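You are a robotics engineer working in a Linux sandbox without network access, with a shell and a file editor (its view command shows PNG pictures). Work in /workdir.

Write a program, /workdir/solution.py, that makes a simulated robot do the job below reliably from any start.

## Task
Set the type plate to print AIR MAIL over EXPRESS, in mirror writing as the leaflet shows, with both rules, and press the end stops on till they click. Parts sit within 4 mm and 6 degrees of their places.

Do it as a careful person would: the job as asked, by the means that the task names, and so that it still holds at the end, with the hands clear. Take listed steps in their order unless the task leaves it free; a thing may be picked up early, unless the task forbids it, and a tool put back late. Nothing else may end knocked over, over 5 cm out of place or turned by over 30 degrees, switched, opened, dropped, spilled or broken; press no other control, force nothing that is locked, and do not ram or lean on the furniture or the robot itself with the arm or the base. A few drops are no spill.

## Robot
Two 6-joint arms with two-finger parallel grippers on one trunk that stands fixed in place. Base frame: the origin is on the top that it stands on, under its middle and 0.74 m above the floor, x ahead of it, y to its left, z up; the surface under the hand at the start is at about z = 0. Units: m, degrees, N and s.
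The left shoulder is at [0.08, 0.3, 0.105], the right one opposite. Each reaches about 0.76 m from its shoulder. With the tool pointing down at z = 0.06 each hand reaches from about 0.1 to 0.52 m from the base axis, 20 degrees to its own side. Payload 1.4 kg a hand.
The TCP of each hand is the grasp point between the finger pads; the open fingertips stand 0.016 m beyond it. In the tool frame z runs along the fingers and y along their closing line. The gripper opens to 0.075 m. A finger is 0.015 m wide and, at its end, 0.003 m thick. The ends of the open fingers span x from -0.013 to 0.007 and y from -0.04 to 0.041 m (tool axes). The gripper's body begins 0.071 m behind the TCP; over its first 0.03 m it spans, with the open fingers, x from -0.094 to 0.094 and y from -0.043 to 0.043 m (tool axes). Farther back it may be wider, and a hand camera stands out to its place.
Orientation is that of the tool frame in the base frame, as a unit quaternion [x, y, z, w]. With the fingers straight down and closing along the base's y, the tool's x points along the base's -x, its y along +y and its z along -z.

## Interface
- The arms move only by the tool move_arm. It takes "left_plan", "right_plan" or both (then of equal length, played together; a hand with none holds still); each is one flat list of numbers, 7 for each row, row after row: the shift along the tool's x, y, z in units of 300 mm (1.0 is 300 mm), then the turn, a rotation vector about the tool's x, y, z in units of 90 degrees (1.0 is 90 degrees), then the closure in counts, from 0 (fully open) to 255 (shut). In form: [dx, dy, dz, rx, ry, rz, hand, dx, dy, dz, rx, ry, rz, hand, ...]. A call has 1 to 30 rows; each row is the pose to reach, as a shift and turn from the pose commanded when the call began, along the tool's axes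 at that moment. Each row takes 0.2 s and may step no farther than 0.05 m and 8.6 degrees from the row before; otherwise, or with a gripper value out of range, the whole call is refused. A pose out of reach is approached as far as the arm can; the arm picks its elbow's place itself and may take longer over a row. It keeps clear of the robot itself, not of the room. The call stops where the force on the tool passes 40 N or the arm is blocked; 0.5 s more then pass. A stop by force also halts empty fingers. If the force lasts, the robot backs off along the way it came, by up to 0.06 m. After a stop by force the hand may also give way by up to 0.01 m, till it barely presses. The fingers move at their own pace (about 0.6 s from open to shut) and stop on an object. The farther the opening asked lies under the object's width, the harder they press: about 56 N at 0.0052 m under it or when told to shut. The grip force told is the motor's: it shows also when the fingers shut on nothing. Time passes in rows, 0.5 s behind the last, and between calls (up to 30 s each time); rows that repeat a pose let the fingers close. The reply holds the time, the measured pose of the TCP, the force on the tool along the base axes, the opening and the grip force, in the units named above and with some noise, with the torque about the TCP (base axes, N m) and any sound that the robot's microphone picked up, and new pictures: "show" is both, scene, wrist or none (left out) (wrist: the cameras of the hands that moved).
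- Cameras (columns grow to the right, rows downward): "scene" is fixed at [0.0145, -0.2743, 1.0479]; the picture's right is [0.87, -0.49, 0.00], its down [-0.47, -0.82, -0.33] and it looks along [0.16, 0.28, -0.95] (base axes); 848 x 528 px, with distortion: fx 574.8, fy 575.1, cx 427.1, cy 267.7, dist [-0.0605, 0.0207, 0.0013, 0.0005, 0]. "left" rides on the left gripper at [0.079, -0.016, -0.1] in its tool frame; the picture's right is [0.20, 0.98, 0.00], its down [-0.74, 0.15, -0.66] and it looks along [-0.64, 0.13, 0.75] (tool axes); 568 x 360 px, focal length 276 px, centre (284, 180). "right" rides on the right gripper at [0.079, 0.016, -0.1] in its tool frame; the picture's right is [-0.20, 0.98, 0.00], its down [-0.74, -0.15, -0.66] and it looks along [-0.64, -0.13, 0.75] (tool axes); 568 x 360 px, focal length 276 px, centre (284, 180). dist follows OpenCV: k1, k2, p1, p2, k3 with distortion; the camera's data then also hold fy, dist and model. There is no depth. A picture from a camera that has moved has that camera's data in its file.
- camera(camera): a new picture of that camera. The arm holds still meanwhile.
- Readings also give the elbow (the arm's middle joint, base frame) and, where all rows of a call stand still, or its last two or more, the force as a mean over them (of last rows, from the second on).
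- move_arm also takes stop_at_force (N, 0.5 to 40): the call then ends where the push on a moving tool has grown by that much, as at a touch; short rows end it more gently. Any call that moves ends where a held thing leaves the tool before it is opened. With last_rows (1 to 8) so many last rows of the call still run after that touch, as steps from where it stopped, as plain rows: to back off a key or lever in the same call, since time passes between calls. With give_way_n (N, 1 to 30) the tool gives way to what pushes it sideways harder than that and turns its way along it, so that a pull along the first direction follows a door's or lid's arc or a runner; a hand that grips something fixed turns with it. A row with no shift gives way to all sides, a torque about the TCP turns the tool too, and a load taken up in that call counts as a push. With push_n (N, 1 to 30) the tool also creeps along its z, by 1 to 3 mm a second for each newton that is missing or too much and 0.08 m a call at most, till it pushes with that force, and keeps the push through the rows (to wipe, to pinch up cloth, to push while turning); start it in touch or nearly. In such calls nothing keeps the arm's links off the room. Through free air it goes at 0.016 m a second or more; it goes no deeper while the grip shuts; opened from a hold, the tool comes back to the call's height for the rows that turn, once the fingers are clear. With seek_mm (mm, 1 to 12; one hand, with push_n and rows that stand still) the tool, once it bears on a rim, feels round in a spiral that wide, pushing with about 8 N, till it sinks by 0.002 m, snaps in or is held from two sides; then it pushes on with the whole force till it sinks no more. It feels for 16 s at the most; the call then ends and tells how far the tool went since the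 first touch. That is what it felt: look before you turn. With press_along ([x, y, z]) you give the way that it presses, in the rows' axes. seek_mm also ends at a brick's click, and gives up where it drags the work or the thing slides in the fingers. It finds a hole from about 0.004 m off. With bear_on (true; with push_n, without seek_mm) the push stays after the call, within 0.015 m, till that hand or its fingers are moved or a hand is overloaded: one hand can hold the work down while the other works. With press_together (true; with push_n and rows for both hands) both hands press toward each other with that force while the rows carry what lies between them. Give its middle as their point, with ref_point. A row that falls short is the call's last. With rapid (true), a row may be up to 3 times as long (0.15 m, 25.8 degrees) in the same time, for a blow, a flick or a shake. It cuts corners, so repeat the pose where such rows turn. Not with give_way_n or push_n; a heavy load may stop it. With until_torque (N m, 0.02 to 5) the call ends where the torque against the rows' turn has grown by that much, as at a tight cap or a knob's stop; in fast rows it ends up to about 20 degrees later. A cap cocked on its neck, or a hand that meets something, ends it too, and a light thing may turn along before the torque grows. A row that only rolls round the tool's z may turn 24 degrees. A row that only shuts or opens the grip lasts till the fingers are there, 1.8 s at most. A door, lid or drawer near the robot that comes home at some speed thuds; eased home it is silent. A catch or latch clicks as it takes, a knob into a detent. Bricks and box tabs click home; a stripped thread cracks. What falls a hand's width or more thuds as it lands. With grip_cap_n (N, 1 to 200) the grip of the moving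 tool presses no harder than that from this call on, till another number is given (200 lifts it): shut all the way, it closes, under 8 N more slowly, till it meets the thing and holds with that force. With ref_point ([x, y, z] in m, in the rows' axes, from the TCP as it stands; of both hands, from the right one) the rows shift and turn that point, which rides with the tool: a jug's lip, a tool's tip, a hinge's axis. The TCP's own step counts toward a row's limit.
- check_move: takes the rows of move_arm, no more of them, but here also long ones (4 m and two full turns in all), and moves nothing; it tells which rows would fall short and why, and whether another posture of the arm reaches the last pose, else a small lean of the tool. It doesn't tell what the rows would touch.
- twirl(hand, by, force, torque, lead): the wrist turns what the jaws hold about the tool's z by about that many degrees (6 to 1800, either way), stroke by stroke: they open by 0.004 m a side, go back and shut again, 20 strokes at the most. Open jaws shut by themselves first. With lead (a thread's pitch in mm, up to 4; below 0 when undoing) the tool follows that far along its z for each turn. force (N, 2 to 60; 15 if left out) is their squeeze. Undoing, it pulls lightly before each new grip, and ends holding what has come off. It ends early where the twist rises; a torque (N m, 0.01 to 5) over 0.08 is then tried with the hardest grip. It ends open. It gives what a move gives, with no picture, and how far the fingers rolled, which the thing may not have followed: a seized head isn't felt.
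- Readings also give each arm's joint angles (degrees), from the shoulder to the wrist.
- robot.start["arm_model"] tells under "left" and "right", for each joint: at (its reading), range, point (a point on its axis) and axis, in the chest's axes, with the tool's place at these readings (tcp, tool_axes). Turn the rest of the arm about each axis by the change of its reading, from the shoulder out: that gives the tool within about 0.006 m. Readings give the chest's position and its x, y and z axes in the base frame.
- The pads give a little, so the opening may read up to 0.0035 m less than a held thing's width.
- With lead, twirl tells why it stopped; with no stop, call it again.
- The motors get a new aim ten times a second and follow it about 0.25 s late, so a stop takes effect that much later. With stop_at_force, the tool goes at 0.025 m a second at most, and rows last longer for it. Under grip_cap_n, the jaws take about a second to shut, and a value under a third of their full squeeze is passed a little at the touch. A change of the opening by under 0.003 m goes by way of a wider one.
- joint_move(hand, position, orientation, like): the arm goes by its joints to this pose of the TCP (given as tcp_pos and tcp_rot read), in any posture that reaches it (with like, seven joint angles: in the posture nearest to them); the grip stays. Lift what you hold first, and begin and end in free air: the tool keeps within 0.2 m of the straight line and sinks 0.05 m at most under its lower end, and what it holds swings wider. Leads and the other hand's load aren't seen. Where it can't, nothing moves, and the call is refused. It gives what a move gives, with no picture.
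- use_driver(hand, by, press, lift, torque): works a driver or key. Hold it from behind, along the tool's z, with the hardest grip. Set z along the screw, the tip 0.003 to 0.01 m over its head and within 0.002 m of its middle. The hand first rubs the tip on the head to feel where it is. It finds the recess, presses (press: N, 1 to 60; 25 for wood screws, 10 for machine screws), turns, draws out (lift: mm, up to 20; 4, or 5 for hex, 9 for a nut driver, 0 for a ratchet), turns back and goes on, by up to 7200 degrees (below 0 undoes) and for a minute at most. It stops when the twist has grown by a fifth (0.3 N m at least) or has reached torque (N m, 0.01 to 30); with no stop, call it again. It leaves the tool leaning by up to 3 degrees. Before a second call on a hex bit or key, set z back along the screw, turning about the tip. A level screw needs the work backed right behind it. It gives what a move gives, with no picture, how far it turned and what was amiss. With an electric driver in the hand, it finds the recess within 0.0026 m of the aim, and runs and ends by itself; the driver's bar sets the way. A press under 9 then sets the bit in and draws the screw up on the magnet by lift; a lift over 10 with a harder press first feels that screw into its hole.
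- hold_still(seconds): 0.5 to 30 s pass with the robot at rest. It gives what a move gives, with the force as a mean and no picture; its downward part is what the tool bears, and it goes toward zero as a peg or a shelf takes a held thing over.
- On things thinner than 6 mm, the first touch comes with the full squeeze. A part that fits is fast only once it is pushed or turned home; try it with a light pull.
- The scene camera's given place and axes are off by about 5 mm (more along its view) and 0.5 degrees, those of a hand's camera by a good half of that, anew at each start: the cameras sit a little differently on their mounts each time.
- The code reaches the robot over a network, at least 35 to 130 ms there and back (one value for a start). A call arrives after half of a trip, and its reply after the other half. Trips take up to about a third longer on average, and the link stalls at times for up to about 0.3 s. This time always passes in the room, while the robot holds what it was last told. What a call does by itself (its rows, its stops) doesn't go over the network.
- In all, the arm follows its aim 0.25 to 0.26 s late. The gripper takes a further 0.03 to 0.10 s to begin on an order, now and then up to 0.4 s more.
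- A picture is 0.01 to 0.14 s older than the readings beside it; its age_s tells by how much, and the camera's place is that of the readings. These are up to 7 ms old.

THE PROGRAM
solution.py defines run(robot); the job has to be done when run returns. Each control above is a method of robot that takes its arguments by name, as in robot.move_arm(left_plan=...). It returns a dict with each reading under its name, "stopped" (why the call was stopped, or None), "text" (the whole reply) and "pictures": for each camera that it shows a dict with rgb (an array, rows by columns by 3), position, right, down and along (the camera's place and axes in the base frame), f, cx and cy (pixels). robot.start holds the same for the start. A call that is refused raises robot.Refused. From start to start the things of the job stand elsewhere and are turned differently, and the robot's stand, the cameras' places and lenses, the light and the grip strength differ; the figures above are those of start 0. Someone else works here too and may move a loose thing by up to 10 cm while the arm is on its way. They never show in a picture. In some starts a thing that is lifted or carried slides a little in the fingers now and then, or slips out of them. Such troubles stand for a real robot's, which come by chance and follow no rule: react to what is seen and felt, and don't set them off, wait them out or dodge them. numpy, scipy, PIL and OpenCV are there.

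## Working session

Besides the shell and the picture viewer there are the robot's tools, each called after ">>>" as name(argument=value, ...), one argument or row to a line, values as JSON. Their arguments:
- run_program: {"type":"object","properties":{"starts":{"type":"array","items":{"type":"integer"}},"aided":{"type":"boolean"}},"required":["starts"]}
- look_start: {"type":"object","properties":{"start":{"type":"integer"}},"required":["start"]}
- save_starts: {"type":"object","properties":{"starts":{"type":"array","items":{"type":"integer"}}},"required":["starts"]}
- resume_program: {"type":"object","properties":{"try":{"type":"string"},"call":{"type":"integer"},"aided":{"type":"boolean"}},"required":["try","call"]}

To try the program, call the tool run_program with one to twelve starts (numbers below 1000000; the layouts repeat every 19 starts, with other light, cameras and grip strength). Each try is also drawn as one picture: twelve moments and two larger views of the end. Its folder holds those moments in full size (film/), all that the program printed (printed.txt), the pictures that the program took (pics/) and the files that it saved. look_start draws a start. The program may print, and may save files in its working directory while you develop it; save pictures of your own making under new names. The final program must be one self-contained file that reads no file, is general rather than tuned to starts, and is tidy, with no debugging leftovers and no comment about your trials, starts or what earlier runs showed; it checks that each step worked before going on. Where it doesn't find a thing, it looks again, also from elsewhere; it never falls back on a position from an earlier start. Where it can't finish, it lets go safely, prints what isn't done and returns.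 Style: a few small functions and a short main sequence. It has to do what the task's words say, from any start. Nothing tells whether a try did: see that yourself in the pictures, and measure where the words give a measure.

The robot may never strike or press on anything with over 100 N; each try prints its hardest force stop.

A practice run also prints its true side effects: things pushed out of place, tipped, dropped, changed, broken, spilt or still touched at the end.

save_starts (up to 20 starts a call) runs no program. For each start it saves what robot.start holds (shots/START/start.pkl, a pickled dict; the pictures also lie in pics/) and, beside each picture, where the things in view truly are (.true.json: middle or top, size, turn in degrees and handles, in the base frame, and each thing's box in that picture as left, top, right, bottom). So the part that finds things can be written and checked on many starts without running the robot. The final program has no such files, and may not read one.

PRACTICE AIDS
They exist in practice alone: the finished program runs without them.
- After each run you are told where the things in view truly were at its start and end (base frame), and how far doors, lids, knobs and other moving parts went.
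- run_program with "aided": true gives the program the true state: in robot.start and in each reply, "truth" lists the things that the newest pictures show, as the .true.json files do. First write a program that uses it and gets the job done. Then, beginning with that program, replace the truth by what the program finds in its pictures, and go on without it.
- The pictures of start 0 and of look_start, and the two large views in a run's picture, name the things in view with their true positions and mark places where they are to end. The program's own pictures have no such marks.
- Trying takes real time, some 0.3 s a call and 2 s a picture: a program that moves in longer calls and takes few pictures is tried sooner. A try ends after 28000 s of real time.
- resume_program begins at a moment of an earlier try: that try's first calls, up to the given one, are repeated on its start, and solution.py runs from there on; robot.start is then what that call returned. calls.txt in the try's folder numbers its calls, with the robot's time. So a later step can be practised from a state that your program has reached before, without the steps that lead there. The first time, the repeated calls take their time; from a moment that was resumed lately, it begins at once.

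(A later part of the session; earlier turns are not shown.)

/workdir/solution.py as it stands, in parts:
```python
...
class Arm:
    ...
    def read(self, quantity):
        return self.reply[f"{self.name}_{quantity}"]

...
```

```bash
cd /workdir && cat src/i_plan.py
```

```text
# ---------------------------------------------------------------- choosing grips and paths

HOVER, TIP_HEIGHT, FINGER_GAP = 50 * MM, 11 * MM, 8 * MM
REGRIP_COST, TOO_COSTLY, FAR = 1.0, 20.0, 0.6
LEANS = (-30, -15, 0, 15, 25, 35, 45, 50, 54)
ROLL, ROLLING_GRIPS = 72 * DEG, [(0, 42), (0, 50), (180, -30), (180, -22)]
SKEWS = np.radians([0, -15, 15, -28, 28, -40, 40])
PAD = np.array([[7, 0, -20], [7, 0, 16], [-5.5, 0, 16], [-37.4, 0, -20]]) * MM
# Balls round the hand, in the tool frame; points of the right hand, and how far they keep from a post of the robot.
HAND_POINTS = np.array([[0, 0, 0], [-30, 0, -40], [85, 0, -112], [-40, 0, -85]]) * MM
HAND_RADII = np.array([28, 45, 35, 58]) * MM
POST_POINTS = np.array([[0, 0, 0], [-30, 0, -40], [105, 23, -107], [-28, 0, -80]]) * MM
POST_DISTANCES = np.array([75, 80, 66, 130]) * MM
HAND_FLANKS = np.array(list(itertools.product(range(-90, 107, 28), (-44, 44), (-76, -105)))) * MM
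BOARD_SLOPE, TUCKED_REACH = 0.15, 0.29
DRAG_LENGTH, DRAG_OPENING = 60 * MM, 20 * MM


@dataclass(eq=False)
class Grip:
    """The tool's pose in the frame of a part, the width held, and whether it serves to set the part or to roll it."""
    tool: np.ndarray
    width: float
    cost: float = 0.0
    use: str = None
    middle: np.ndarray = None

    def swing(self, skew):
        """How a part moves that lies askew between the pads when they shut."""
        return shift(*self.middle) @ flat_pose(0, 0, skew) @ shift(*-self.middle)

    def opening(self, skew):
        return self.width + 2 * FINGER_GAP + 30 * MM * np.tan(np.abs(skew))


@dataclass
class Move:
    """A pick; the part is then set in the plate, rolled over, or put on the table for a new grip."""
    cost: float
    arm: Arm
    part: Part
    frame: np.ndarray
    grip: Grip
    skew: float
    goal: np.ndarray
    use: str
    toppled: bool

    def tool(self, frame):
        """Where the hand takes the part from this pose."""
        return frame @ self.grip.swing(self.skew) @ self.grip.tool


def pad_pose(lean):
    """Tool pose at which the pads lie over the middle of a part, their tips above the rim of a channel."""
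    tool = tool_pose((0, 0, 0), 0, lean)
    outline = apply(tool, np.linspace(PAD[:-1], PAD[1:], 40).reshape(-1, 3))
    height = TIP_HEIGHT - outline[:, 2].min()
    touching = outline[outline[:, 2] + height <= BODY, 0]
    return shift(-(touching.min() + touching.max()) / 2, 0, height) @ tool


@lru_cache(maxsize=None)
def grips_for(kind):
    """A rule is set held off its middle, so that the camera sees one end; a block, a little away from its neighbour."""
    grips, shape, block = [], SHAPES[kind], kind in BLOCK_KINDS
    offsets = (-30, -68, 68) if kind == "rule" else (0,)
    for quarter, lean, offset in itertools.product(range(0, 4, 1 if block else 2), LEANS, offsets):
        side = flat_pose(0, 0, quarter * np.pi / 2)
        middle = apply(side, [(offset - 6 * (block and lean > 45)) * MM, 0, 0]) - [3 * MM * (block and quarter % 2 == 0), 0, 0]
        cost = 0.3 * ((lean - 12) / 30) ** 2 + 0.8 * (lean > 45) + 0.6 * (offset != offsets[0])
        sets = quarter % 2 == 0 and offset == offsets[0] and 15 * block <= lean <= (45 if kind == "rule" else 35)
        tool = shift(*middle) @ side @ pad_pose(lean * DEG)
        grips.append(Grip(tool, 2 * shape.half[1 - quarter % 2], cost, "set" if sets else None, middle))
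    for heading, lean in ROLLING_GRIPS * block:
        tool = tool_pose(UP * shape.height / 2, heading * DEG, lean * DEG) @ shift(-1 * MM, 0, -14 * MM)
        grips.append(Grip(tool, 2 * shape.half[1], 0.4, "roll", np.zeros(3)))
    return grips


def tipped(kind):
    """Pose of a part that has been rolled forward so far that it falls on its next face."""
    frame = pose(turn((0, ROLL, 0)))
    return raised(frame, -apply(frame, SHAPES[kind].corners)[:, 2].min())


def drawn_back(tools, height):
    """Raised by that much and, where the fingers lean far forward, also backed off, so as to stay within reach."""
    tools = raised(tools, height)
    tools[..., :2, 3] -= 0.5 * height * tools[..., :2, 2] * (tools[..., 2:3, 2] > -np.cos(40 * DEG))
    return tools


def squeeze(room, comfort):
    """A cost that is nought with comfortable room, one with none, and grows fast beyond."""
    return np.clip(1 - room / comfort, 0, None) ** 3


def arm_balls(side, tools, joints):
    """Middles and radii of balls round the hand, the wrist's motor and the forearm."""
    swing, pitch = joints[..., 0], joints[..., 1:4].sum(-1)
    outward = np.stack([np.cos(swing) * np.sin(pitch), np.sin(swing) * np.sin(pitch), np.cos(pitch)], -1)
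    wrist = apply(tools, -(TOOL_OFFSET @ TOOL_AXES)[None])
    forearm = wrist + (arm_root(side) - wrist) * [[0.2, 0.2, 0], [0.4, 0.4, 0]]
    points = np.concatenate([apply(tools, HAND_POINTS), wrist + 0.06 * outward[..., None, :], forearm], -2)
    return points, np.append(HAND_RADII, [0.04] * 3)


def board_room(bench, points, radii):
    """Distance of some balls from the boards, which lean backward."""
    return (map_value(bench.tall_room, points) + BOARD_SLOPE * points[..., 2] - radii).min(-1)


def post_distances(side, points):
    """Distances from the arm's own axis, from the trunk and, less some room, from the other arm's axis."""
    posts = (arm_root(side), 0), (np.zeros(3), 0), (arm_root(-side), 30 * MM)
    return np.min([np.linalg.norm((points - post)[..., :2], axis=-1) - more for post, more in posts], 0)


def pose_cost(arm, bench, tools, board_comfort=30 * MM, edge_cost=1.5):
    """How near a stack of tool poses comes to the joints' limits, the robot itself, the boards and the table's edge."""
    joints = arm.calibration.joints(tools)
    cost = np.where(joint_room(joints) < 1.5 * DEG, 1e3, 3 * squeeze(joint_room(joints), 16 * DEG))
    posts = post_distances(arm.side, apply(tools, POST_POINTS * [1, -arm.side, 1])) - POST_DISTANCES
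    points, radii = arm_balls(arm.side, tools, joints)
    if arm.held:
        load = apply(tools @ arm.hold, arm.held.shape.outline)
        posts = np.concatenate([posts, post_distances(arm.side, load) - 55 * MM], -1)
        points, radii = np.concatenate([points, load], -2), np.append(radii, np.zeros(load.shape[-2]))
    overhang = np.minimum(radii - map_value(bench.table_room, points), post_distances(arm.side, points) + radii - TUCKED_REACH)
    cost += edge_cost * np.clip(overhang.max(-1) / (30 * MM), 0, 1)
    return cost + 3 * squeeze(posts.min(-1), 25 * MM) + 3 * squeeze(board_room(bench, points, radii), board_comfort)


def grip_cost(arm, bench, frames, grip, but=None, skews=0.0, in_plate=False):
    """Cost of holding a part so, in each of a stack of poses, and of lifting it from there."""
    tools = frames @ grip.tool
    cost = grip.cost + np.maximum(pose_cost(arm, bench, tools), pose_cost(arm, bench, drawn_back(tools, HOVER)))
    for tool, penalty in [failure for other, *failure in bench.failures if other is arm]:
        alike = (tools[..., :3, :3] * tool[:3, :3]).sum((-1, -2)) > 1 + 2 * np.cos(8 * DEG)
        cost += penalty * (alike & (np.linalg.norm(tools[..., :3, 3] - tool[:3, 3], axis=-1) < 18 * MM))
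    camera = apply(tools, np.array([[75, 0, -100]]) * MM)
    cost += 3 * squeeze(np.minimum(bench.room(camera, but), camera[..., 2])[..., 0] - 22 * MM, 12 * MM)
    if in_plate:
        return cost
    across = np.multiply.outer(grip.opening(skews) / 2 + 3 * MM, [[0, 1, 0], [0, -1, 0]] * 3)
    fingers = across + np.repeat([[0, 0, 12], [-15, 0, 0], [-35, 0, -20]], 2, 0) * MM
    return cost + 3 * squeeze(bench.room(apply(tools, fingers), but).min(-1) - 7 * MM, 8 * MM)


def picking_costs(arm, bench, part, grip):
    """Cost of a grip for each frame in which the part looks the same, and for each skew."""
    skews = SKEWS[:{"rule": None, "stop": 1}.get(part.kind, 3)]
    frames, halfway = (part.alike()[:, None] @ [grip.swing(share * skew) for skew in skews] for share in (1, 0.5))
    swept = bench.room(apply(np.array([frames, halfway]), part.shape.outline), part).min((0, -1))
    return grip_cost(arm, bench, frames, grip, part, skews) + (skews != 0) * (0.5 + 3 * np.abs(skews) + 5 * squeeze(swept, 20 * MM))


def last_move(bench, arm, grip, kind, slot):
    """Cost and goal of the move that sets a part in its slot or, if it has none, rolls it over on the table."""
    if grip.use != ("roll" if slot is None else "set"):
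        return np.inf, None
    if slot is not None:
        return grip_cost(arm, bench, bench.plate @ slot[None], grip, in_plate=True)[0], bench.plate @ slot
    frames, room = bench.free_frames(kind)
    goals = frames @ shift(-10 * MM) @ tipped(kind)
    cost = grip_cost(arm, bench, goals, grip) + lying_cost(bench, frames, room)
    return cost.min(), goals.reshape(-1, 4, 4)[cost.argmin()]


def plan_move(bench, arms, parts, slot):
    """The first move on the cheapest way of one of these like parts to its last move, with up to two regrips."""
    kind = parts[0].kind
    ways = [(arm, grip) for arm in arms for grip in grips_for(kind)]
    ending, goals = zip(*[last_move(bench, arm, grip, kind, slot) for arm, grip in ways])
    ending = np.array(ending)
    picking = [np.array([picking_costs(arm, bench, part, grip) for arm, grip in ways]) for part in parts]
    staging, spots = np.full(len(ways), np.inf), [None] * len(ways)
    direct = ending + (np.inf if parts[0].astray else 0)
    if min((costs[..., 0].min(1) + direct).min() for costs in picking) > ending.min() + REGRIP_COST:
        staging, spots = staging_costs(bench, ways, kind, ending)
    moves = []
    for part, costs in zip(parts, picking):
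        regrip = staging + REGRIP_COST * (1 + part.regrips)
        total = costs + regrip[:, None, None]
        total[..., 0] = costs[..., 0] + np.minimum(direct, regrip)[:, None]
        way, alike, skew = np.unravel_index(total.argmin(), total.shape)
        arm, grip = ways[way]
        goal, use = (goals[way], grip.use) if skew == 0 and direct[way] <= regrip[way] else (spots[way], None)
        moves.append(Move(total.min(), arm, part, part.alike()[alike], grip, SKEWS[skew], goal, use, slot is None))
    return min(moves, key=lambda move: move.cost)


def lying_cost(bench, frames, room):
    return 2 * squeeze(room - 15 * MM, 25 * MM) + 0.3 * np.linalg.norm(frames[..., :2, 3] - bench.plate[:2, 3], axis=-1)


def staging_costs(bench, ways, kind, ending):
    """For each way to hold a part: the cost of going on by way of a spot on the table, and the best spot."""
    frames, room = bench.free_frames(kind)
    if not len(frames):
        return np.full(len(ways), np.inf), [None] * len(ways)
    holding = np.array([grip_cost(arm, bench, frames, grip) for arm, grip in ways])
    lying = lying_cost(bench, frames, room)
    onward = ending
    for _ in range(2):
        value = (holding + onward[:, None, None]).min(0)
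        value = np.min([np.roll(value, 12 * k // SHAPES[kind].turns, 1) for k in range(SHAPES[kind].turns)], 0)
        via = (holding + lying + value).reshape(len(ways), -1)
        onward = np.minimum(ending, via.min(1) + REGRIP_COST)
    return via.min(1), frames.reshape(-1, 4, 4)[via.argmin(1)]


def dragged(part, point, way):
    """Where a part ends that is drawn along this way by one of its points; a rule trails behind."""
    before = 1.6 * (part.place - point)
    swing = np.angle(complex(*(before - way)[:2]) / complex(*before[:2])) if part.kind == "rule" else 0
    return shift(*point + way) @ flat_pose(0, 0, swing) @ shift(*-point) @ part.frame


def hook_line(hold, side):
    """Tip and direction, in the tool frame, of the underside of a held rule or else of the finger on this side."""
    if hold is None:
        root, tip = on_finger(np.array([FINGER_KNEE, FINGER_TIP]) * [0, 1, 1], side, DRAG_OPENING)
    else:
        ends = apply(hold, np.array([[-80, 0, 10], [80, 0, 10]]) * MM) + [0, side * 5 * MM, 0]
        root, tip = sorted(ends, key=np.linalg.norm)
    return tip, unit(tip - root)


def hooking_poses(point, heading, hold):
    """Tool poses that lay the hook aslant over a point, with the hand on its side to keep the camera off the table."""
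    tools, costs = [], []
    for side, lean in itertools.product((1, -1), np.radians(range(36, 70, 4))):
        tip, along = hook_line(hold, side)
        tool = tool_pose((0, 0, 0), 0, lean) @ flat_pose(0, 0, -side * np.pi / 2) @ shift(*-tip)
        x, y, z = tool[:3, :3] @ along
        for aside, beyond in itertools.product(np.radians([-20, 0, 20]), (36, 28, 20)):
            tools.append(flat_pose(*point[:2], heading + aside) @ flat_pose(beyond * MM, 0, -np.arctan2(y, x), 7 * MM) @ tool)
            costs.append(2 * abs(aside) + 0.1 * (36 - beyond) + 6 * squeeze(np.arcsin(-z) - 18 * DEG, 14 * DEG))
    return np.array(tools), np.array(costs)


def plan_drag(arm, bench, part, hold=None):
    """Cost, first tool pose and way of the best stroke that draws a part toward the arm."""
    ends = apply(part.frame, np.outer([-1, 1], [62 * MM * (part.kind == "rule"), 0, 0]))
    point = min(ends, key=lambda end: np.linalg.norm(end - arm_root(arm.side)))
    strokes = []
    for veer in np.radians(range(-45, 46, 15)):
        heading = polar(arm.side, shift(*point))[0] + veer
        ways = np.outer([0, 0.5, 1], turn(UP * heading) @ [-DRAG_LENGTH, 0, 0])
        tools, costs = hooking_poses(point, heading, hold)
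        stroke = np.array([shift(*way) @ tools for way in ways])
        costs += pose_cost(arm, bench, stroke).max(0)
        costs += 3 * squeeze(bench.room(apply(stroke, HAND_FLANKS), part).min((0, -1)) - 10 * MM, 15 * MM)
        frames = np.array([dragged(part, point, way) for way in ways[1:]])
        room = bench.room(apply(frames, part.shape.outline), part).min()
        picking = min(grip_cost(arm, bench, frames[-1] @ inv(part.frame) @ part.alike(), grip, part).min()
                      for grip in grips_for(part.kind))
        cost = costs.min() + abs(veer) + 3 * squeeze(room - 5 * MM, 30 * MM) + 0.3 * min(picking, 10)
        cost += 3 * (part.kind == "rule") * abs(unit(ways[-1]) @ part.frame[:3, 0])
        strokes.append((cost, tools[costs.argmin()], ways[-1]))
    return min(strokes, key=lambda stroke: stroke[0])


def polar(side, tool):
    """A tool pose as swing, radius, height, heading against the swing, and tilt."""
    out = tool[:3, 3] - arm_root(side)
    swing, heading = np.arctan2(out[1], out[0]), yaw_of(tool @ np.diag([-1.0, 1, -1, 1]))
    tilt = turn_vector(turn(-UP * heading) @ tool[:3, :3] @ np.diag([-1.0, 1, -1]))
    return np.array([swing, np.hypot(*out[:2]), tool[2, 3], wrap(heading - swing), *tilt])


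def from_polar(side, numbers):
    swing, radius, height, heading = numbers[:4]
    place = arm_root(side) * [1, 1, 0] + [radius * np.cos(swing), radius * np.sin(swing), height]
    return pose(turn(UP * (swing + heading)) @ turn(numbers[4:]) @ np.diag([-1.0, 1, -1]), place)


def follow(side, route):
    """Closely spaced poses along a route that is given in polar numbers."""
    poses = []
    for a, b in zip(route, route[1:]):
        change = b - a
        length = np.linalg.norm(change[:3] * [max(a[1], b[1]), 1, 1])
        count = int(max(length / (29 * MM), np.linalg.norm([change[0] + change[3], *change[4:]]) / (7.2 * DEG))) + 1
        poses += [from_polar(side, a + change * (k + 1) / count) for k in range(count)]
    return np.array(poses)


def plan_path(arm, bench, goal):
    """Poses round the arm's axis to the goal, drawn in or out for the swing as far as it takes to keep clear."""
    first, last = polar(arm.side, arm.tool), polar(arm.side, goal)
    paths = [follow(arm.side, [first, last])]
    if pose_cost(arm, bench, paths[0], 90 * MM).max() < 0.3:
        return paths[0]
    for radius, shares in itertools.product((0.225, 0.28, 0.34, 0.42), ([0, 1], [0, 0.7], [0.3, 1], [0.3, 0.7])):
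        corners = first + np.outer(shares, last - first)
        corners[:, 1], corners[:, 5] = radius, corners[:, 5].clip(-30 * DEG, 0)
        paths.append(follow(arm.side, [first, *corners, last]))
    return min(paths, key=lambda path: (pose_cost(arm, bench, path) + 0.3 * pose_cost(arm, bench, path, 90 * MM) + 0.08).sum())


def plan_look(arm, bench, point, height, aside=0.0, back=0.0):
    """Cost and pose for a steep look at a point, if possible turned aside and drawn back by that much."""
    swing = polar(arm.side, shift(*point))[0]
    options = np.array(list(itertools.product(np.radians(range(-105, 106, 15)), np.radians([-20, 0, 15, 30, 45]),
                                              (0, 0.04, 0.08, 0.13, 0.18))))
    tools = np.array([tool_pose(point, swing + heading, lean) for heading, lean, _ in options])
    tools[:, :2, 3] -= options[:, 2:] * np.column_stack([np.cos(swing + options[:, 0]), np.sin(swing + options[:, 0])])
    tools[:, 2, 3] = height
    cost = pose_cost(arm, bench, tools, edge_cost=9) + np.abs(options - [aside, 0, back]) @ [0.4, 0.6, 6]
    return cost.min(), tools[cost.argmin()]


def tucked_pose(side, swing):
    return from_polar(side, [swing, 0.225, 0.14, 0, 0, -25 * DEG, 0])


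def parking_swing(arm, bench, widest=75 * DEG):
    """How far the tucked arm can swing outward before it nears a board or wall."""
    swings = arm.side * np.arange(0, widest + DEG, 5 * DEG)
    tools = np.array([tucked_pose(arm.side, swing) for swing in swings])
    room = board_room(bench, *arm_balls(arm.side, tools, inverse(arm.side, tools)))
    return swings[max(0, np.cumprod(room > 50 * MM).sum() - 1)]
```

```bash
cd /workdir && cat src/j_hand.py
```

```text
# ---------------------------------------------------------------- looking, picking and setting

TRAVEL_HEIGHT = 75 * MM
NUDGES = np.array([[0, 0], [0, 0], [0, 0.7], [0, -0.7], [0, 0], [-1, 0], [1, 0], [-1, 1], [1, -1], [-1, -1], [1, 1]]) * MM
PLATE_LOOKS = [(0.11, 0, 0.04), (0.09, 35 * DEG, 0.04), (0.08, -35 * DEG, 0.04), (0.13, 15 * DEG, 0.08), (0.1, -15 * DEG, 0)]
EXACT = np.array([0.3 * MM] * 3 + [0.1 * DEG] * 3)


class Setback(Exception):
    """A step has not worked; the job goes on from a fresh look."""


class Hopeless(Exception):
    """A step cannot be done."""


def between_pads(seen, planned):
    """Pose of a part in the tool frame once the pads have centred and squared it."""
    change = untwist(seen @ inv(planned))
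    frame = pose(turn(change[3:] * [0, 1, 0]) @ planned[:3, :3], seen[:3, 3])
    frame[1, 3] = planned[1, 3]
    return frame


class Setter(Arm):
    """An arm that looks at, picks, carries and sets parts."""

    def __init__(self, robot, name, bench):
        super().__init__(robot, name)
        self.bench = bench
        self.parked = self.calibrated = False
        self.held = self.hold = self.grasp = self.width = self.plate = None

    @property
    def holding(self):
        return self.read("opening") > min(self.width, 2 * self.held.shape.half.min()) - 5 * MM

    def check(self, fine, trouble):
        if not fine:
            raise Setback(trouble)

    def lift(self):
        if self.tool[2, 3] < TRAVEL_HEIGHT - 10 * MM:
            self.rise(TRAVEL_HEIGHT + 5 * MM - self.tool[2, 3], step=10 * MM)
        if self.adrift:
            self.anchor()

    def travel(self, goal, look=True):
        self.parked = False
        self.lift()
        self.check(self.move(*plan_path(self, self.bench, goal), rest=2 * look, look=look), "the way is blocked")

    def tuck(self, swing):
        """Draw the hand in toward the arm's axis and swing it there."""
        now = polar(self.side, self.tool)[0]
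        self.travel(tucked_pose(self.side, np.clip(now * self.side, -50 * DEG, np.pi) * self.side), look=False)
        self.travel(tucked_pose(self.side, swing), look=False)

    def park(self):
        if not self.parked:
            self.tuck(parking_swing(self, self.bench))
            self.parked = True

    def look_at(self, point, height, aside=0.0, back=0.0):
        """Take a steep look at a point, if that is within reach."""
        cost, tool = plan_look(self, self.bench, point, height, aside, back)
        if cost < 3:
            self.travel(tool)
        return cost < 3

    def reaches(self, tool):
        """Whether the hand gets down to this pose without meeting the robot, with a little to spare."""
        nearer = shift(*unit((arm_root(self.side) - tool[:3, 3]) * [1, 1, 0]) * 4 * MM) @ tool
        return not any(self.falls_short(*plan_path(self, self.bench, drawn_back(tool, HOVER))[::-3][::-1], tool, nearer)[-3:])

    def take_plate(self, fit):
        """Correct the arm's calibration, or else the map, by a fit of the plate, and keep the plate as this hand sees it."""
        trace("plate", self, fit.hits, fit.share, fit.least_share, untwist(inv(self.bench.plate) @ fit.frame))
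        if fit.hits < 16 or fit.share < 0.5 or fit.least_share < 0.3:
            self.calibrated = False
            raise Setback("the plate is not where it was")
        seen = inv(self.tool) @ fit.frame
        self.calibration.learn(self.joints, fit, self.bench.plate, EXACT)
        self.plate = self.tool @ seen
        self.bench.plate = levelled(self.plate)

    def see_plate(self):
        view = self.view().without([apply(self.tool @ self.hold, self.held.shape.hull)] if self.held else [])
        self.take_plate(self.bench.fit_plate(view, self.bench.plate, IN_SIGHT / [1, 1, 1, 2, 2, 2]))

    def search_plate(self):
        """Look for the plate near its place on the map; while it is empty, weigh which way round it lies."""
        bench, fits = self.bench, self.bench.seek_plate(self.view())
        trace("way round", self, [(fit.hits, round(float(fit.share), 2)) for fit in fits])
        if max(fit.share for fit in fits) < 0.8:
            return False
        bench.way_round += fits[0].hits - fits[-1].hits
        if bench.way_round < 0:
            bench.plate, bench.way_round, fits = bench.plate @ HALF_TURN, -bench.way_round, fits[::-1]
        self.take_plate(fits[0])
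        return True

    def calibrate(self):
        """Learn the arm's errors from three good looks at the plate."""
        good = 0
        for height, aside, back in PLATE_LOOKS:
            good += good < 3 and self.look_at(self.bench.plate[:3, 3], height, aside, back) and self.search_plate()
        self.check(good >= 2, "the plate is not where it was")
        self.calibrated = True

    def strays_from(self, point, *look):
        if not self.look_at(point, *look):
            return []
        self.see_plate()
        return self.bench.find_strays(self.view())

    def find_stray(self):
        """Look at the plate from several sides for a block that has fallen on it, then at that block from above."""
        for look in PLATE_LOOKS[:3]:
            for stray in self.strays_from(self.bench.plate[:3, 3], *look):
                for part in self.strays_from(stray.place, 0.085, look[1], 0.02):
                    self.bench.parts = [other for other in self.bench.parts if not other.matches(part)]
                    return part
        return None

    def doubt_calibration(self):
        self.calibration.covariance, self.calibrated = self.calibration.prior, False

    def see_parts(self, point, half=0.13):
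        """Bring the map up to date from the present picture; returns the parts seen."""
        return self.bench.note_parts(self.view(), point, half)

    def inspect(self, point, aside=0.0):
        """Look at the table round this point from near by; returns the parts seen."""
        return self.see_parts(point, 0.2) if self.look_at(point, 0.07, aside) else []

    def see_part(self, part, reaches):
        """Refine the pose of a part on the table, and learn from it how the hand stands to the table."""
        if part.astray:
            return False
        fit = fit_edges(self.view(), part.shape.edges, part.frame, IN_SIGHT, reaches)
        trace("part", self, part, fit.hits, fit.share, untwist(inv(part.frame) @ fit.frame))
        if fit.share < 0.55:
            return False
        seen = inv(self.tool) @ fit.frame
        self.calibration.learn(self.joints, fit, levelled(fit.frame), [0.01, 0.01, (1 if part.kind in GLYPHS else 5) * MM, DEG, DEG, 0.1])
        frame = fit_edges(self.view(), part.shape.edges, levelled(self.tool @ seen), ON_TABLE, (4, 3, 2)).frame
        part.frame = flat_pose(*frame[:2, 3], yaw_of(part.frame if part.kind == "stop" else frame))
        return True

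    def view_of(self, frame, plate):
        """The present view without the set parts that stand before this pose."""
        view = self.view()
        eye = view.camera[:2, 3]
        nearest = np.linalg.norm(frame[:2, 3] - eye) - 8 * MM
        return view.without([hull for hull in self.bench.placed_hulls(plate) if np.linalg.norm(hull.mean(0)[:2] - eye) < nearest])

    def see_held(self, widely=False):
        """Follow the part in the fingers, at the distance from the camera that it had at the grip; whether it has stayed."""
        self.check(self.holding, "the part has slipped out")
        frame, grasp = self.tool @ self.hold, self.tool @ self.grasp
        view = self.view_of(frame, self.bench.plate)
        sight, closing = unit(apply(inv(frame), view.camera[:3, 3]) - UP * BODY), self.hold[1, :3]
        across = np.cross(sight, closing)
        leeway = np.diag(np.r_[0, 0, 0, 0.005 + 0.005 * np.abs(closing)] ** 2)
        leeway[:3, :3] = sum(np.outer(way, way) for way in (3 * MM * across, 0.3 * MM * sight, 0.7 * MM * closing))
        fits = [fit_edges(view, self.held.shape.edges, grasp, leeway, (5, 3, 2), frame @ shift(*across * slide * MM))
                for slide in ((0, -3, 3, -6, 6, -9, 9) if widely else (0,))]
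        fit = max(fits, key=lambda fit: fit.hits if fit is not fits[0] else 1.3 * fit.hits + 3)
        self.hold = inv(self.tool) @ fit.frame
        trace("held", self, [fit.hits for fit in fits], fit.share, untwist(inv(self.grasp) @ self.hold))
        return np.linalg.norm((self.hold - self.grasp)[:3, 3]) < 4 * MM and (fit.share > 0.25 or not widely)

    def recognise(self, part):
        """Make sure that the part under the hand is the one expected; whether its outline fits."""
        kind = part.kind
        self.see_parts(part.place)
        self.check(part in self.bench.parts and part.kind == kind, "the part is not the one expected")
        return self.see_part(part, (10, 6, 4, 2))

    def draw_near(self, part):
        """Lay a finger, or the held rule, over a part that no grip reaches and draw it toward the arm."""
        if not self.held:
            self.open_to(DRAG_OPENING)
        for height in (90 * MM, 45 * MM):
            planned, (_, tool, way) = part.place, plan_drag(self, self.bench, part, self.held and self.hold)
            self.travel(drawn_back(tool, height))
            found = self.recognise(part)
        self.check(found, "the part is not where it was")
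        tool = shift(*part.place - planned) @ tool
        self.check(self.move(raised(tool, 25 * MM), tool, step=5 * MM, rest=2, look=True), "the way down is blocked")
        trace("hooked", self, part, untwist(inv(tool) @ self.tool), self.read("wrist_force"))
        self.move(shift(*way) @ tool, step=3 * MM, rest=2, look=True)
        trace("drawn", self, part, untwist(inv(shift(*way) @ tool) @ self.tool), self.read("wrist_force"))
        self.rise(70 * MM, step=10 * MM, rest=3, look=True)
        self.bench.forget(part)
        for part in self.see_parts(part.place + way):
            trace("after", self, part)

    def approach(self, move):
        """Hover over a part and make sure that it is the one expected, lying as expected."""
        part, part.frame = move.part, move.frame
        self.travel(drawn_back(move.tool(part.frame), HOVER))
        if part.astray:
            return
        if not self.recognise(part) and not move.toppled:
            if part not in self.inspect(part.place):
                self.bench.forget(part)
            raise Setback("the part is not where it was")
        change = untwist(inv(move.frame) @ part.frame)
        self.check(np.linalg.norm(change[:2]) < 20 * MM and abs(change[5]) < 12 * DEG, "the part lies otherwise")

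    def descend(self, move):
        """Bring the open fingers round the part by sight; the pose of a toppled one is known only roughly."""
        for height in (17 * MM, 0, 0, 0, 0):
            target = drawn_back(move.tool(move.part.frame), height)
            self.check(self.move(target, step=10 * MM, rest=2, look=True), "the way down is blocked")
            self.check(self.see_part(move.part, (8, 4, 3, 2)) or move.toppled, "the part has moved")
            if (np.abs(self.tool - move.tool(move.part.frame))[:3, 3] < 2.5 * MM).all():
                return
        self.check(move.part.astray, "the hand does not get to the part")

    def pick(self, move):
        part, grip = move.part, move.grip
        opening = grip.opening(move.skew) + 10 * MM * part.astray
        self.open_to(opening)
        self.approach(move)
        self.descend(move)
        self.hold = self.grasp = between_pads(inv(self.tool) @ part.frame @ grip.swing(move.skew), inv(grip.tool))
        trace("grasp", self, untwist(grip.tool @ self.grasp))
        self.grip(0)
        trace("grip", self, 1000 * (self.read("opening") - grip.width))
        self.width = self.read("opening") + MM
        if abs(self.width - grip.width) > (14 if move.toppled else 3) * MM:
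            self.grip(opening)
            raise Setback("the grip has missed")
        self.held = part
        self.bench.forget(part)
        self.send([drawn_back(self.command, HOVER)], step=15 * MM, rest=1, look=True)
        self.see_held(widely=True)

    def let_go(self):
        """Open a little, so as to touch no neighbour, and draw back."""
        self.grip(self.width + 9 * MM)
        part, self.held = self.held, None
        self.rise(22 * MM, step=11 * MM)
        self.open_to(FULL_OPENING)
        self.rise(8 * MM, rest=3, look=True)
        return part

    def put_down(self, spot):
        self.travel(drawn_back(spot @ inv(self.hold), HOVER))
        self.see_held(widely=True)
        self.move(raised(spot @ inv(self.hold), 8 * MM))
        self.move(raised(spot @ inv(self.hold), -3 * MM), step=4 * MM)
        self.held.put_at(levelled(self.tool @ self.hold))
        self.held.regrips += 1
        self.bench.parts.append(self.held)
        self.let_go()

    def roll_over(self, spot):
        """Put the held part down on an edge, so that it falls on its next face, and see what shows then."""
        part = self.held
        self.put_down(spot)
        self.bench.forget(part)
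        self.inspect(spot[:3, 3] * [1, 1, 0])

    def lay_aside(self):
        """Put what the hand still holds down on a free spot."""
        if self.holding:
            frames, room = self.bench.free_frames(self.held.kind)
            cost = grip_cost(self, self.bench, frames, Grip(inv(self.hold), self.width))
            self.put_down(frames.reshape(-1, 4, 4)[(cost + lying_cost(self.bench, frames, room)).argmin()])
        else:
            self.held, self.bench.dropped = None, True
        self.grip(FULL_OPENING)

    def miss(self, target):
        """How far the held part is seen to be from a pose on the plate."""
        high = target[2, 3] > PLATE_FLOOR + RELIEF
        if high or self.held.kind != "stop":
            self.check(self.see_held(widely=high), "the part has slid in the fingers")
        self.see_plate()
        return untwist(inv(self.plate @ target) @ self.tool @ self.hold)

    def bring(self, target, step=10 * MM):
        self.move(self.plate @ target @ inv(self.hold), step=step, rest=2, look=True)
        return self.miss(target)

    def aim(self, target, tolerance):
        """Bring the held part to a pose over the plate by sight; False if it rests on something."""
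        for _ in range(6):
            miss = self.bring(target)
            trace("aim", self, miss)
            if (np.abs(miss) < tolerance).all() or miss[2] > 5 * MM:
                break
        return miss[2] < 5 * MM

    def sink(self, entry):
        """Lower the held block or rule into its channel; whether it is down."""
        length = self.held.shape.half[0]
        along = 0.8 * MM if self.held.kind == "rule" else 2 * MM
        height = (12.5 if self.held.kind == "rule" else 11) * MM
        if not self.aim(raised(entry, height), [along, 0.8 * MM, 2 * MM, 0.03, 0.03, min(0.025, 0.6 * MM / length)]):
            return False
        self.rise(-height - 7 * MM, step=2 * MM, look=True)
        miss = self.miss(entry)
        trace("sunk", self, miss, self.read("wrist_force"))
        return miss[2] + abs(miss[4]) * length < 4 * MM

    def close_up(self, slot):
        """Slide the held block along its channel till it lies against its neighbour."""
        self.rise(6 * MM, look=True)
        for _ in range(5):
            miss = self.miss(slot)
            trace("slide", self, miss, self.read("wrist_force"))
            if miss[0] > -1.0 * MM:
                return
            self.send([shift(*self.plate[:3, 0] * (2 * MM - miss[0])) @ self.command], step=2 * MM, rest=1, look=True)

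    def press_on(self, slot):
        """Lower the held end stop over its pin and press it home; whether it clicked."""
        if not self.aim(raised(slot, 17 * MM), [1.2 * MM, 1.2 * MM, 2.5 * MM, 0.03, 0.03, 1]):
            return False
        above_tip = self.bring(raised(slot, 5 * MM), 2 * MM)[2] + 5 * MM - PIN_HEIGHT
        trace("stop down", self, self.miss(slot), self.read("wrist_force"))
        if above_tip > -3 * MM:
            self.correct_range(above_tip if above_tip < 4 * MM else 0)
            return False
        for force in (22, 32):
            self.send([], rest=5, push_n=force, seek_mm=2, press_along=(self.tool[:3, :3].T @ -UP).tolist(), look=True)
            trace("stop pressed", self, "snap" in self.reply["text"], self.miss(slot), self.read("wrist_force"))
            if "snap" in self.reply["text"]:
                return True
        return False

    def correct_range(self, too_high):
        """A touch has shown the held part to be lower than it seems: it lies farther along the line of sight."""
        sight = self.hold[:3, 3] - self.mount[:3, 3]
        farther = shift(*sight * too_high / -(self.tool[2, :3] @ sight))
        self.hold, self.grasp = farther @ self.hold, farther @ self.grasp

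    def entry(self, slot):
        """Where the held part goes down: a block leaves a gap to its neighbour."""
        if self.held.kind not in BLOCK_KINDS:
            return slot
        line = [part.place[0] - PITCH for part in self.bench.placed if abs(part.place[1] - slot[1, 3]) < 10 * MM]
        return shift(min(line + [slot[0, 3]]) - 5 * MM, *slot[1:3, 3])

    def set_in(self, slot):
        entry = self.entry(slot)
        self.travel(raised(self.bench.plate @ entry @ inv(self.hold), HOVER - 5 * MM))
        self.miss(raised(entry, HOVER))
        seat = self.press_on if self.held.kind == "stop" else self.sink
        for nudge in NUDGES[:5 if self.held.kind in BLOCK_KINDS else None]:
            self.aim(raised(entry, 27 * MM), [2 * MM, 2 * MM, 3 * MM, 1, 1, 1])
            if seat(entry @ shift(*nudge)):
                break
            self.rise(20 * MM, step=8 * MM)
        else:
            raise Setback("the part does not go in")
        if self.held.kind in BLOCK_KINDS:
            self.close_up(slot)
        self.held.frame = slot
        self.bench.placed.append(self.let_go())
```

```bash
cd /workdir && cat src/k_job.py; cat e10.py; cat build.py
```

```text
# ---------------------------------------------------------------- the job

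def setting_order():
    """Each part with its pose on the plate, in the leaflet's order: the lines from the right, rules, end stops."""
    steps = []
    for line, (_, wall, middle, _) in zip((["A", "I", "R", "blank", "M", "A", "I", "L"], "EXPRESS"), CHANNELS):
        steps += [(kind, shift(wall - (k + 0.5) * PITCH, middle, PLATE_FLOOR)) for k, kind in enumerate(line)]
    steps += [("rule", shift(0, middle, PLATE_FLOOR)) for middle in CHANNELS[2:, 2]]
    return steps + [("stop", shift(*pin, PLATE_FLOOR)) for pin in PINS]


class Job:
    def __init__(self, robot):
        self.robot, self.bench = robot, Bench()
        self.arms = [Setter(robot, name, self.bench) for name in SIDES]
        self.survey(robot.start["pictures"]["scene"])

    def survey(self, picture=None):
        """Bring the map up to date from the fixed camera."""
        picture = picture or self.robot.camera(camera="scene")["pictures"]["scene"]
        arms = [body for arm in self.arms for body in arm_bodies(arm.side, arm.joints)]
        view = View(picture, camera_pose(picture), white_balance(picture)).without(arms)
        if self.bench.note_plate(view):
            for arm in self.arms:
                arm.doubt_calibration()
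        self.bench.note_ground(view)
        self.bench.note_parts(view, AREA_CENTRE, 0.65)
        trace("survey", self.bench)

    def prepare(self):
        """Move the arms out of the fixed camera's view, map the table and calibrate the arms."""
        for arm in self.arms:
            arm.lift()
            arm.move(tucked_pose(arm.side, arm.joints[0]))
        self.survey()
        self.stand_back()
        if self.bench.plate is None:
            raise Setback("the plate is not in sight")
        for arm in self.nearest_first(self.bench.plate[:3, 3]):
            self.use(arm)
        return True

    def nearest_first(self, point):
        return sorted(self.arms, key=lambda arm: np.linalg.norm(arm_root(arm.side) - point))

    def stand_back(self):
        """Empty the hands, park the arms and take stock."""
        for arm in self.arms:
            arm.lift()
            if arm.held:
                self.survey()
                arm.lay_aside()
        for arm in self.arms:
            arm.park()
        self.survey()
        return True

    def use(self, arm):
        for other in self.arms:
            if other is not arm:
                other.park()
        if not arm.calibrated:
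            arm.calibrate()
        return arm

    def candidates(self, kind):
        """Loose parts of this kind, or else the toppled block that is likeliest to be one; and whether they are upright.

        A letter that lies face down looks like the blank, which is the one that has been there longest.
        """
        parts = sorted(self.bench.parts, key=lambda part: part.since)
        blanks = [part for part in parts if part.kind == "blank"]
        blank = blanks[:all(part.kind != "blank" for part in self.bench.placed)]
        upright = blank if kind == "blank" else [part for part in parts if part.kind == kind]
        if upright or kind not in BLOCK_KINDS:
            return upright, True
        return [part for part in parts if part.seen_close and part.kind in ("blank", *TOPPLED) and part not in blank][-1:], False

    def search(self, kind, aside):
        """Look for a part of this kind with the fixed camera, then with the hands: at doubtful blocks, then everywhere."""
        self.stand_back()
        blocks = [part for part in self.bench.parts if kind in BLOCK_KINDS and part.kind in BLOCK_KINDS]
        likely = [BLOCK_KINDS.index(other) for other in (kind, "blank", *TOPPLED) if blocks]
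        blocks.sort(key=lambda part: -part.evidence[likely].max() / part.evidence.max())
        grid = np.mgrid[0.14:0.7:0.13, -0.52:0.53:0.13, 0:1].reshape(3, -1).T
        grid = sorted(grid[map_value(self.bench.table_room, grid) > 0], key=lambda point: np.linalg.norm(point - self.bench.plate[:3, 3]))
        for point in [part.place for part in blocks if aside or not part.seen_close] + grid:
            if self.candidates(kind)[0]:
                return
            arm = min(self.arms, key=lambda arm: plan_look(arm, self.bench, point, 0.07, aside)[0])
            self.use(arm).inspect(point, aside)

    def find(self, kind):
        for aside in (0, 50 * DEG, -50 * DEG):
            if not self.candidates(kind)[0]:
                self.search(kind, aside)
            if self.candidates(kind)[0]:
                return self.candidates(kind)
        raise Hopeless(f"no {kind} is found")

    def choose(self, parts, slot):
        """The cheapest move that the robot finds clear of itself, if there is one."""
        for _ in range(15):
            move = plan_move(self.bench, self.arms, parts, slot)
            trace("move", move)
            if move.cost > TOO_COSTLY:
                break
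            arm = self.use(move.arm)
            arm.open_to(move.grip.opening(move.skew))
            barred = [tool for tool in (move.tool(move.frame), move.goal @ move.grip.tool) if not arm.reaches(tool)]
            if not barred:
                return move
            self.bench.failures += [(arm, tool, 10) for tool in barred]
        return None

    def draw_near(self, parts):
        far = [part for part in parts if min(np.linalg.norm(part.place - arm_root(side)) for side in SIDES.values()) > FAR]
        strokes = [(plan_drag(arm, self.bench, part)[0], arm, part) for arm in self.arms for part in far]
        cost, arm, part = min(strokes, key=lambda stroke: stroke[0], default=(np.inf, None, None))
        if cost > TOO_COSTLY:
            raise Setback("the part is out of reach")
        self.use(arm).draw_near(part)

    def place(self, kind, slot):
        """Bring a part of this kind into its slot, or one move nearer to it; whether it is in."""
        stray = self.bench.dropped and self.use(self.nearest_first(self.bench.plate[:3, 3])[0]).find_stray()
        self.bench.dropped = bool(stray)
        parts, upright = ([stray], False) if stray else self.find(kind)
        move, failures = self.choose(parts, slot if upright else None), self.bench.failures
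        if move is None:
            self.draw_near(parts)
            return False
        failures.append((move.arm, move.tool(move.frame), 2))
        move.arm.pick(move)
        failures[-1] = (move.arm, move.goal @ move.grip.tool, 2)
        if move.use == "set":
            move.arm.set_in(slot)
        elif move.use == "roll":
            move.arm.roll_over(move.goal)
        else:
            move.arm.put_down(move.goal)
        failures.pop()
        return move.use == "set"

    def persist(self, step, *arguments):
        """Repeat a step till it is done, standing back after each setback; False if that leads nowhere."""
        troubled = False
        for _ in range(24):
            try:
                if troubled:
                    troubled = not self.stand_back()
                if step(*arguments):
                    return True
            except (Setback, self.robot.Refused) as trouble:
                print(f"Setback: {trouble}.")
                trace("setback", trouble)
                troubled = True
            except Hopeless as trouble:
                print(f"Giving up: {trouble}.")
                break
        return False


def run(robot):
    job = Job(robot)
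    steps = setting_order()[len(job.bench.placed):]
    if job.persist(job.prepare):
        while steps and job.persist(job.place, *steps[0]):
            steps.pop(0)
    job.persist(job.stand_back)
    print("Not set: " + ", ".join(kind for kind, _ in steps) if steps else "The plate is set.")
def run(robot):
    job=Job(_Count(robot)); b=job.bench
    for kind in ('S','stop','rule'):
        part=max([p for p in b.parts if p.kind==kind],key=lambda p:p.place[0])
        try: job.draw_near([part])
        except Setback as s: print(kind,s)
        job.stand_back()
import dev,sys,re,glob,base64
code=dev.load(); args=sys.argv[1:]
if 'final' in args:
    code=open('/workdir/header.txt').read()+re.sub(r'(?m)^ *trace\(.*\n','',code)
else:
    tail='''
_run,_place=run,Job.place
def run(robot): _run(_Count(robot))
def _p(self,kind,*a): _save(self,kind); return _place(self,kind,*a)
Job.place=_p
'''
    if args and args[0]=='resume':
        f=glob.glob(f'/workdir/runs/{args[1]}*/state_{int(args[2]):04d}*')[0]; args=args[3:]
        tail+=f"_STATE={base64.b64encode(open(f,'rb').read())!r}\ndef _init(self,robot): self.__dict__.update(_load(_STATE,robot).__dict__)\nJob.__init__=_init\nJob.prepare=lambda self:True\n"
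    code=open('/workdir/tracer.py').read()+code+tail+'\n'.join(args)+'\n'
open('/workdir/solution.py','w').write(code); compile(code,'s','exec'); print(len(code.split('\n')),'lines')
```

```bash
cd /workdir && cp -r src src_hook && cat dev.py && python3 - <<'E'
import glob,re
code=open('header.txt').read()+re.sub(r'(?m)^ *trace\(.*\n','','\n\n'.join(open(f).read() for f in sorted(glob.glob('src_bak4/*.py'))))
open('solution.py','w').write(code); open('final_bak4.py','w').write(code); compile(code,'s','exec'); print(len(code.split('\n')))
E
grep -n "trace" solution.py | head
```

```text
import glob,pickle,json,sys
def load(upto='z'):
    code=''
    for f in sorted(glob.glob('/workdir/src/*.py')):
        if f.split('/')[-1][0]<=upto: code+=open(f).read().rstrip('\n')+'\n\n\n'
    return code.rstrip('\n')+'\n'
def module(upto='z'):
    open('/workdir/built.py','w').write(load(upto))
    sys.path.insert(0,'/workdir')
    import built
    return built
1836
```

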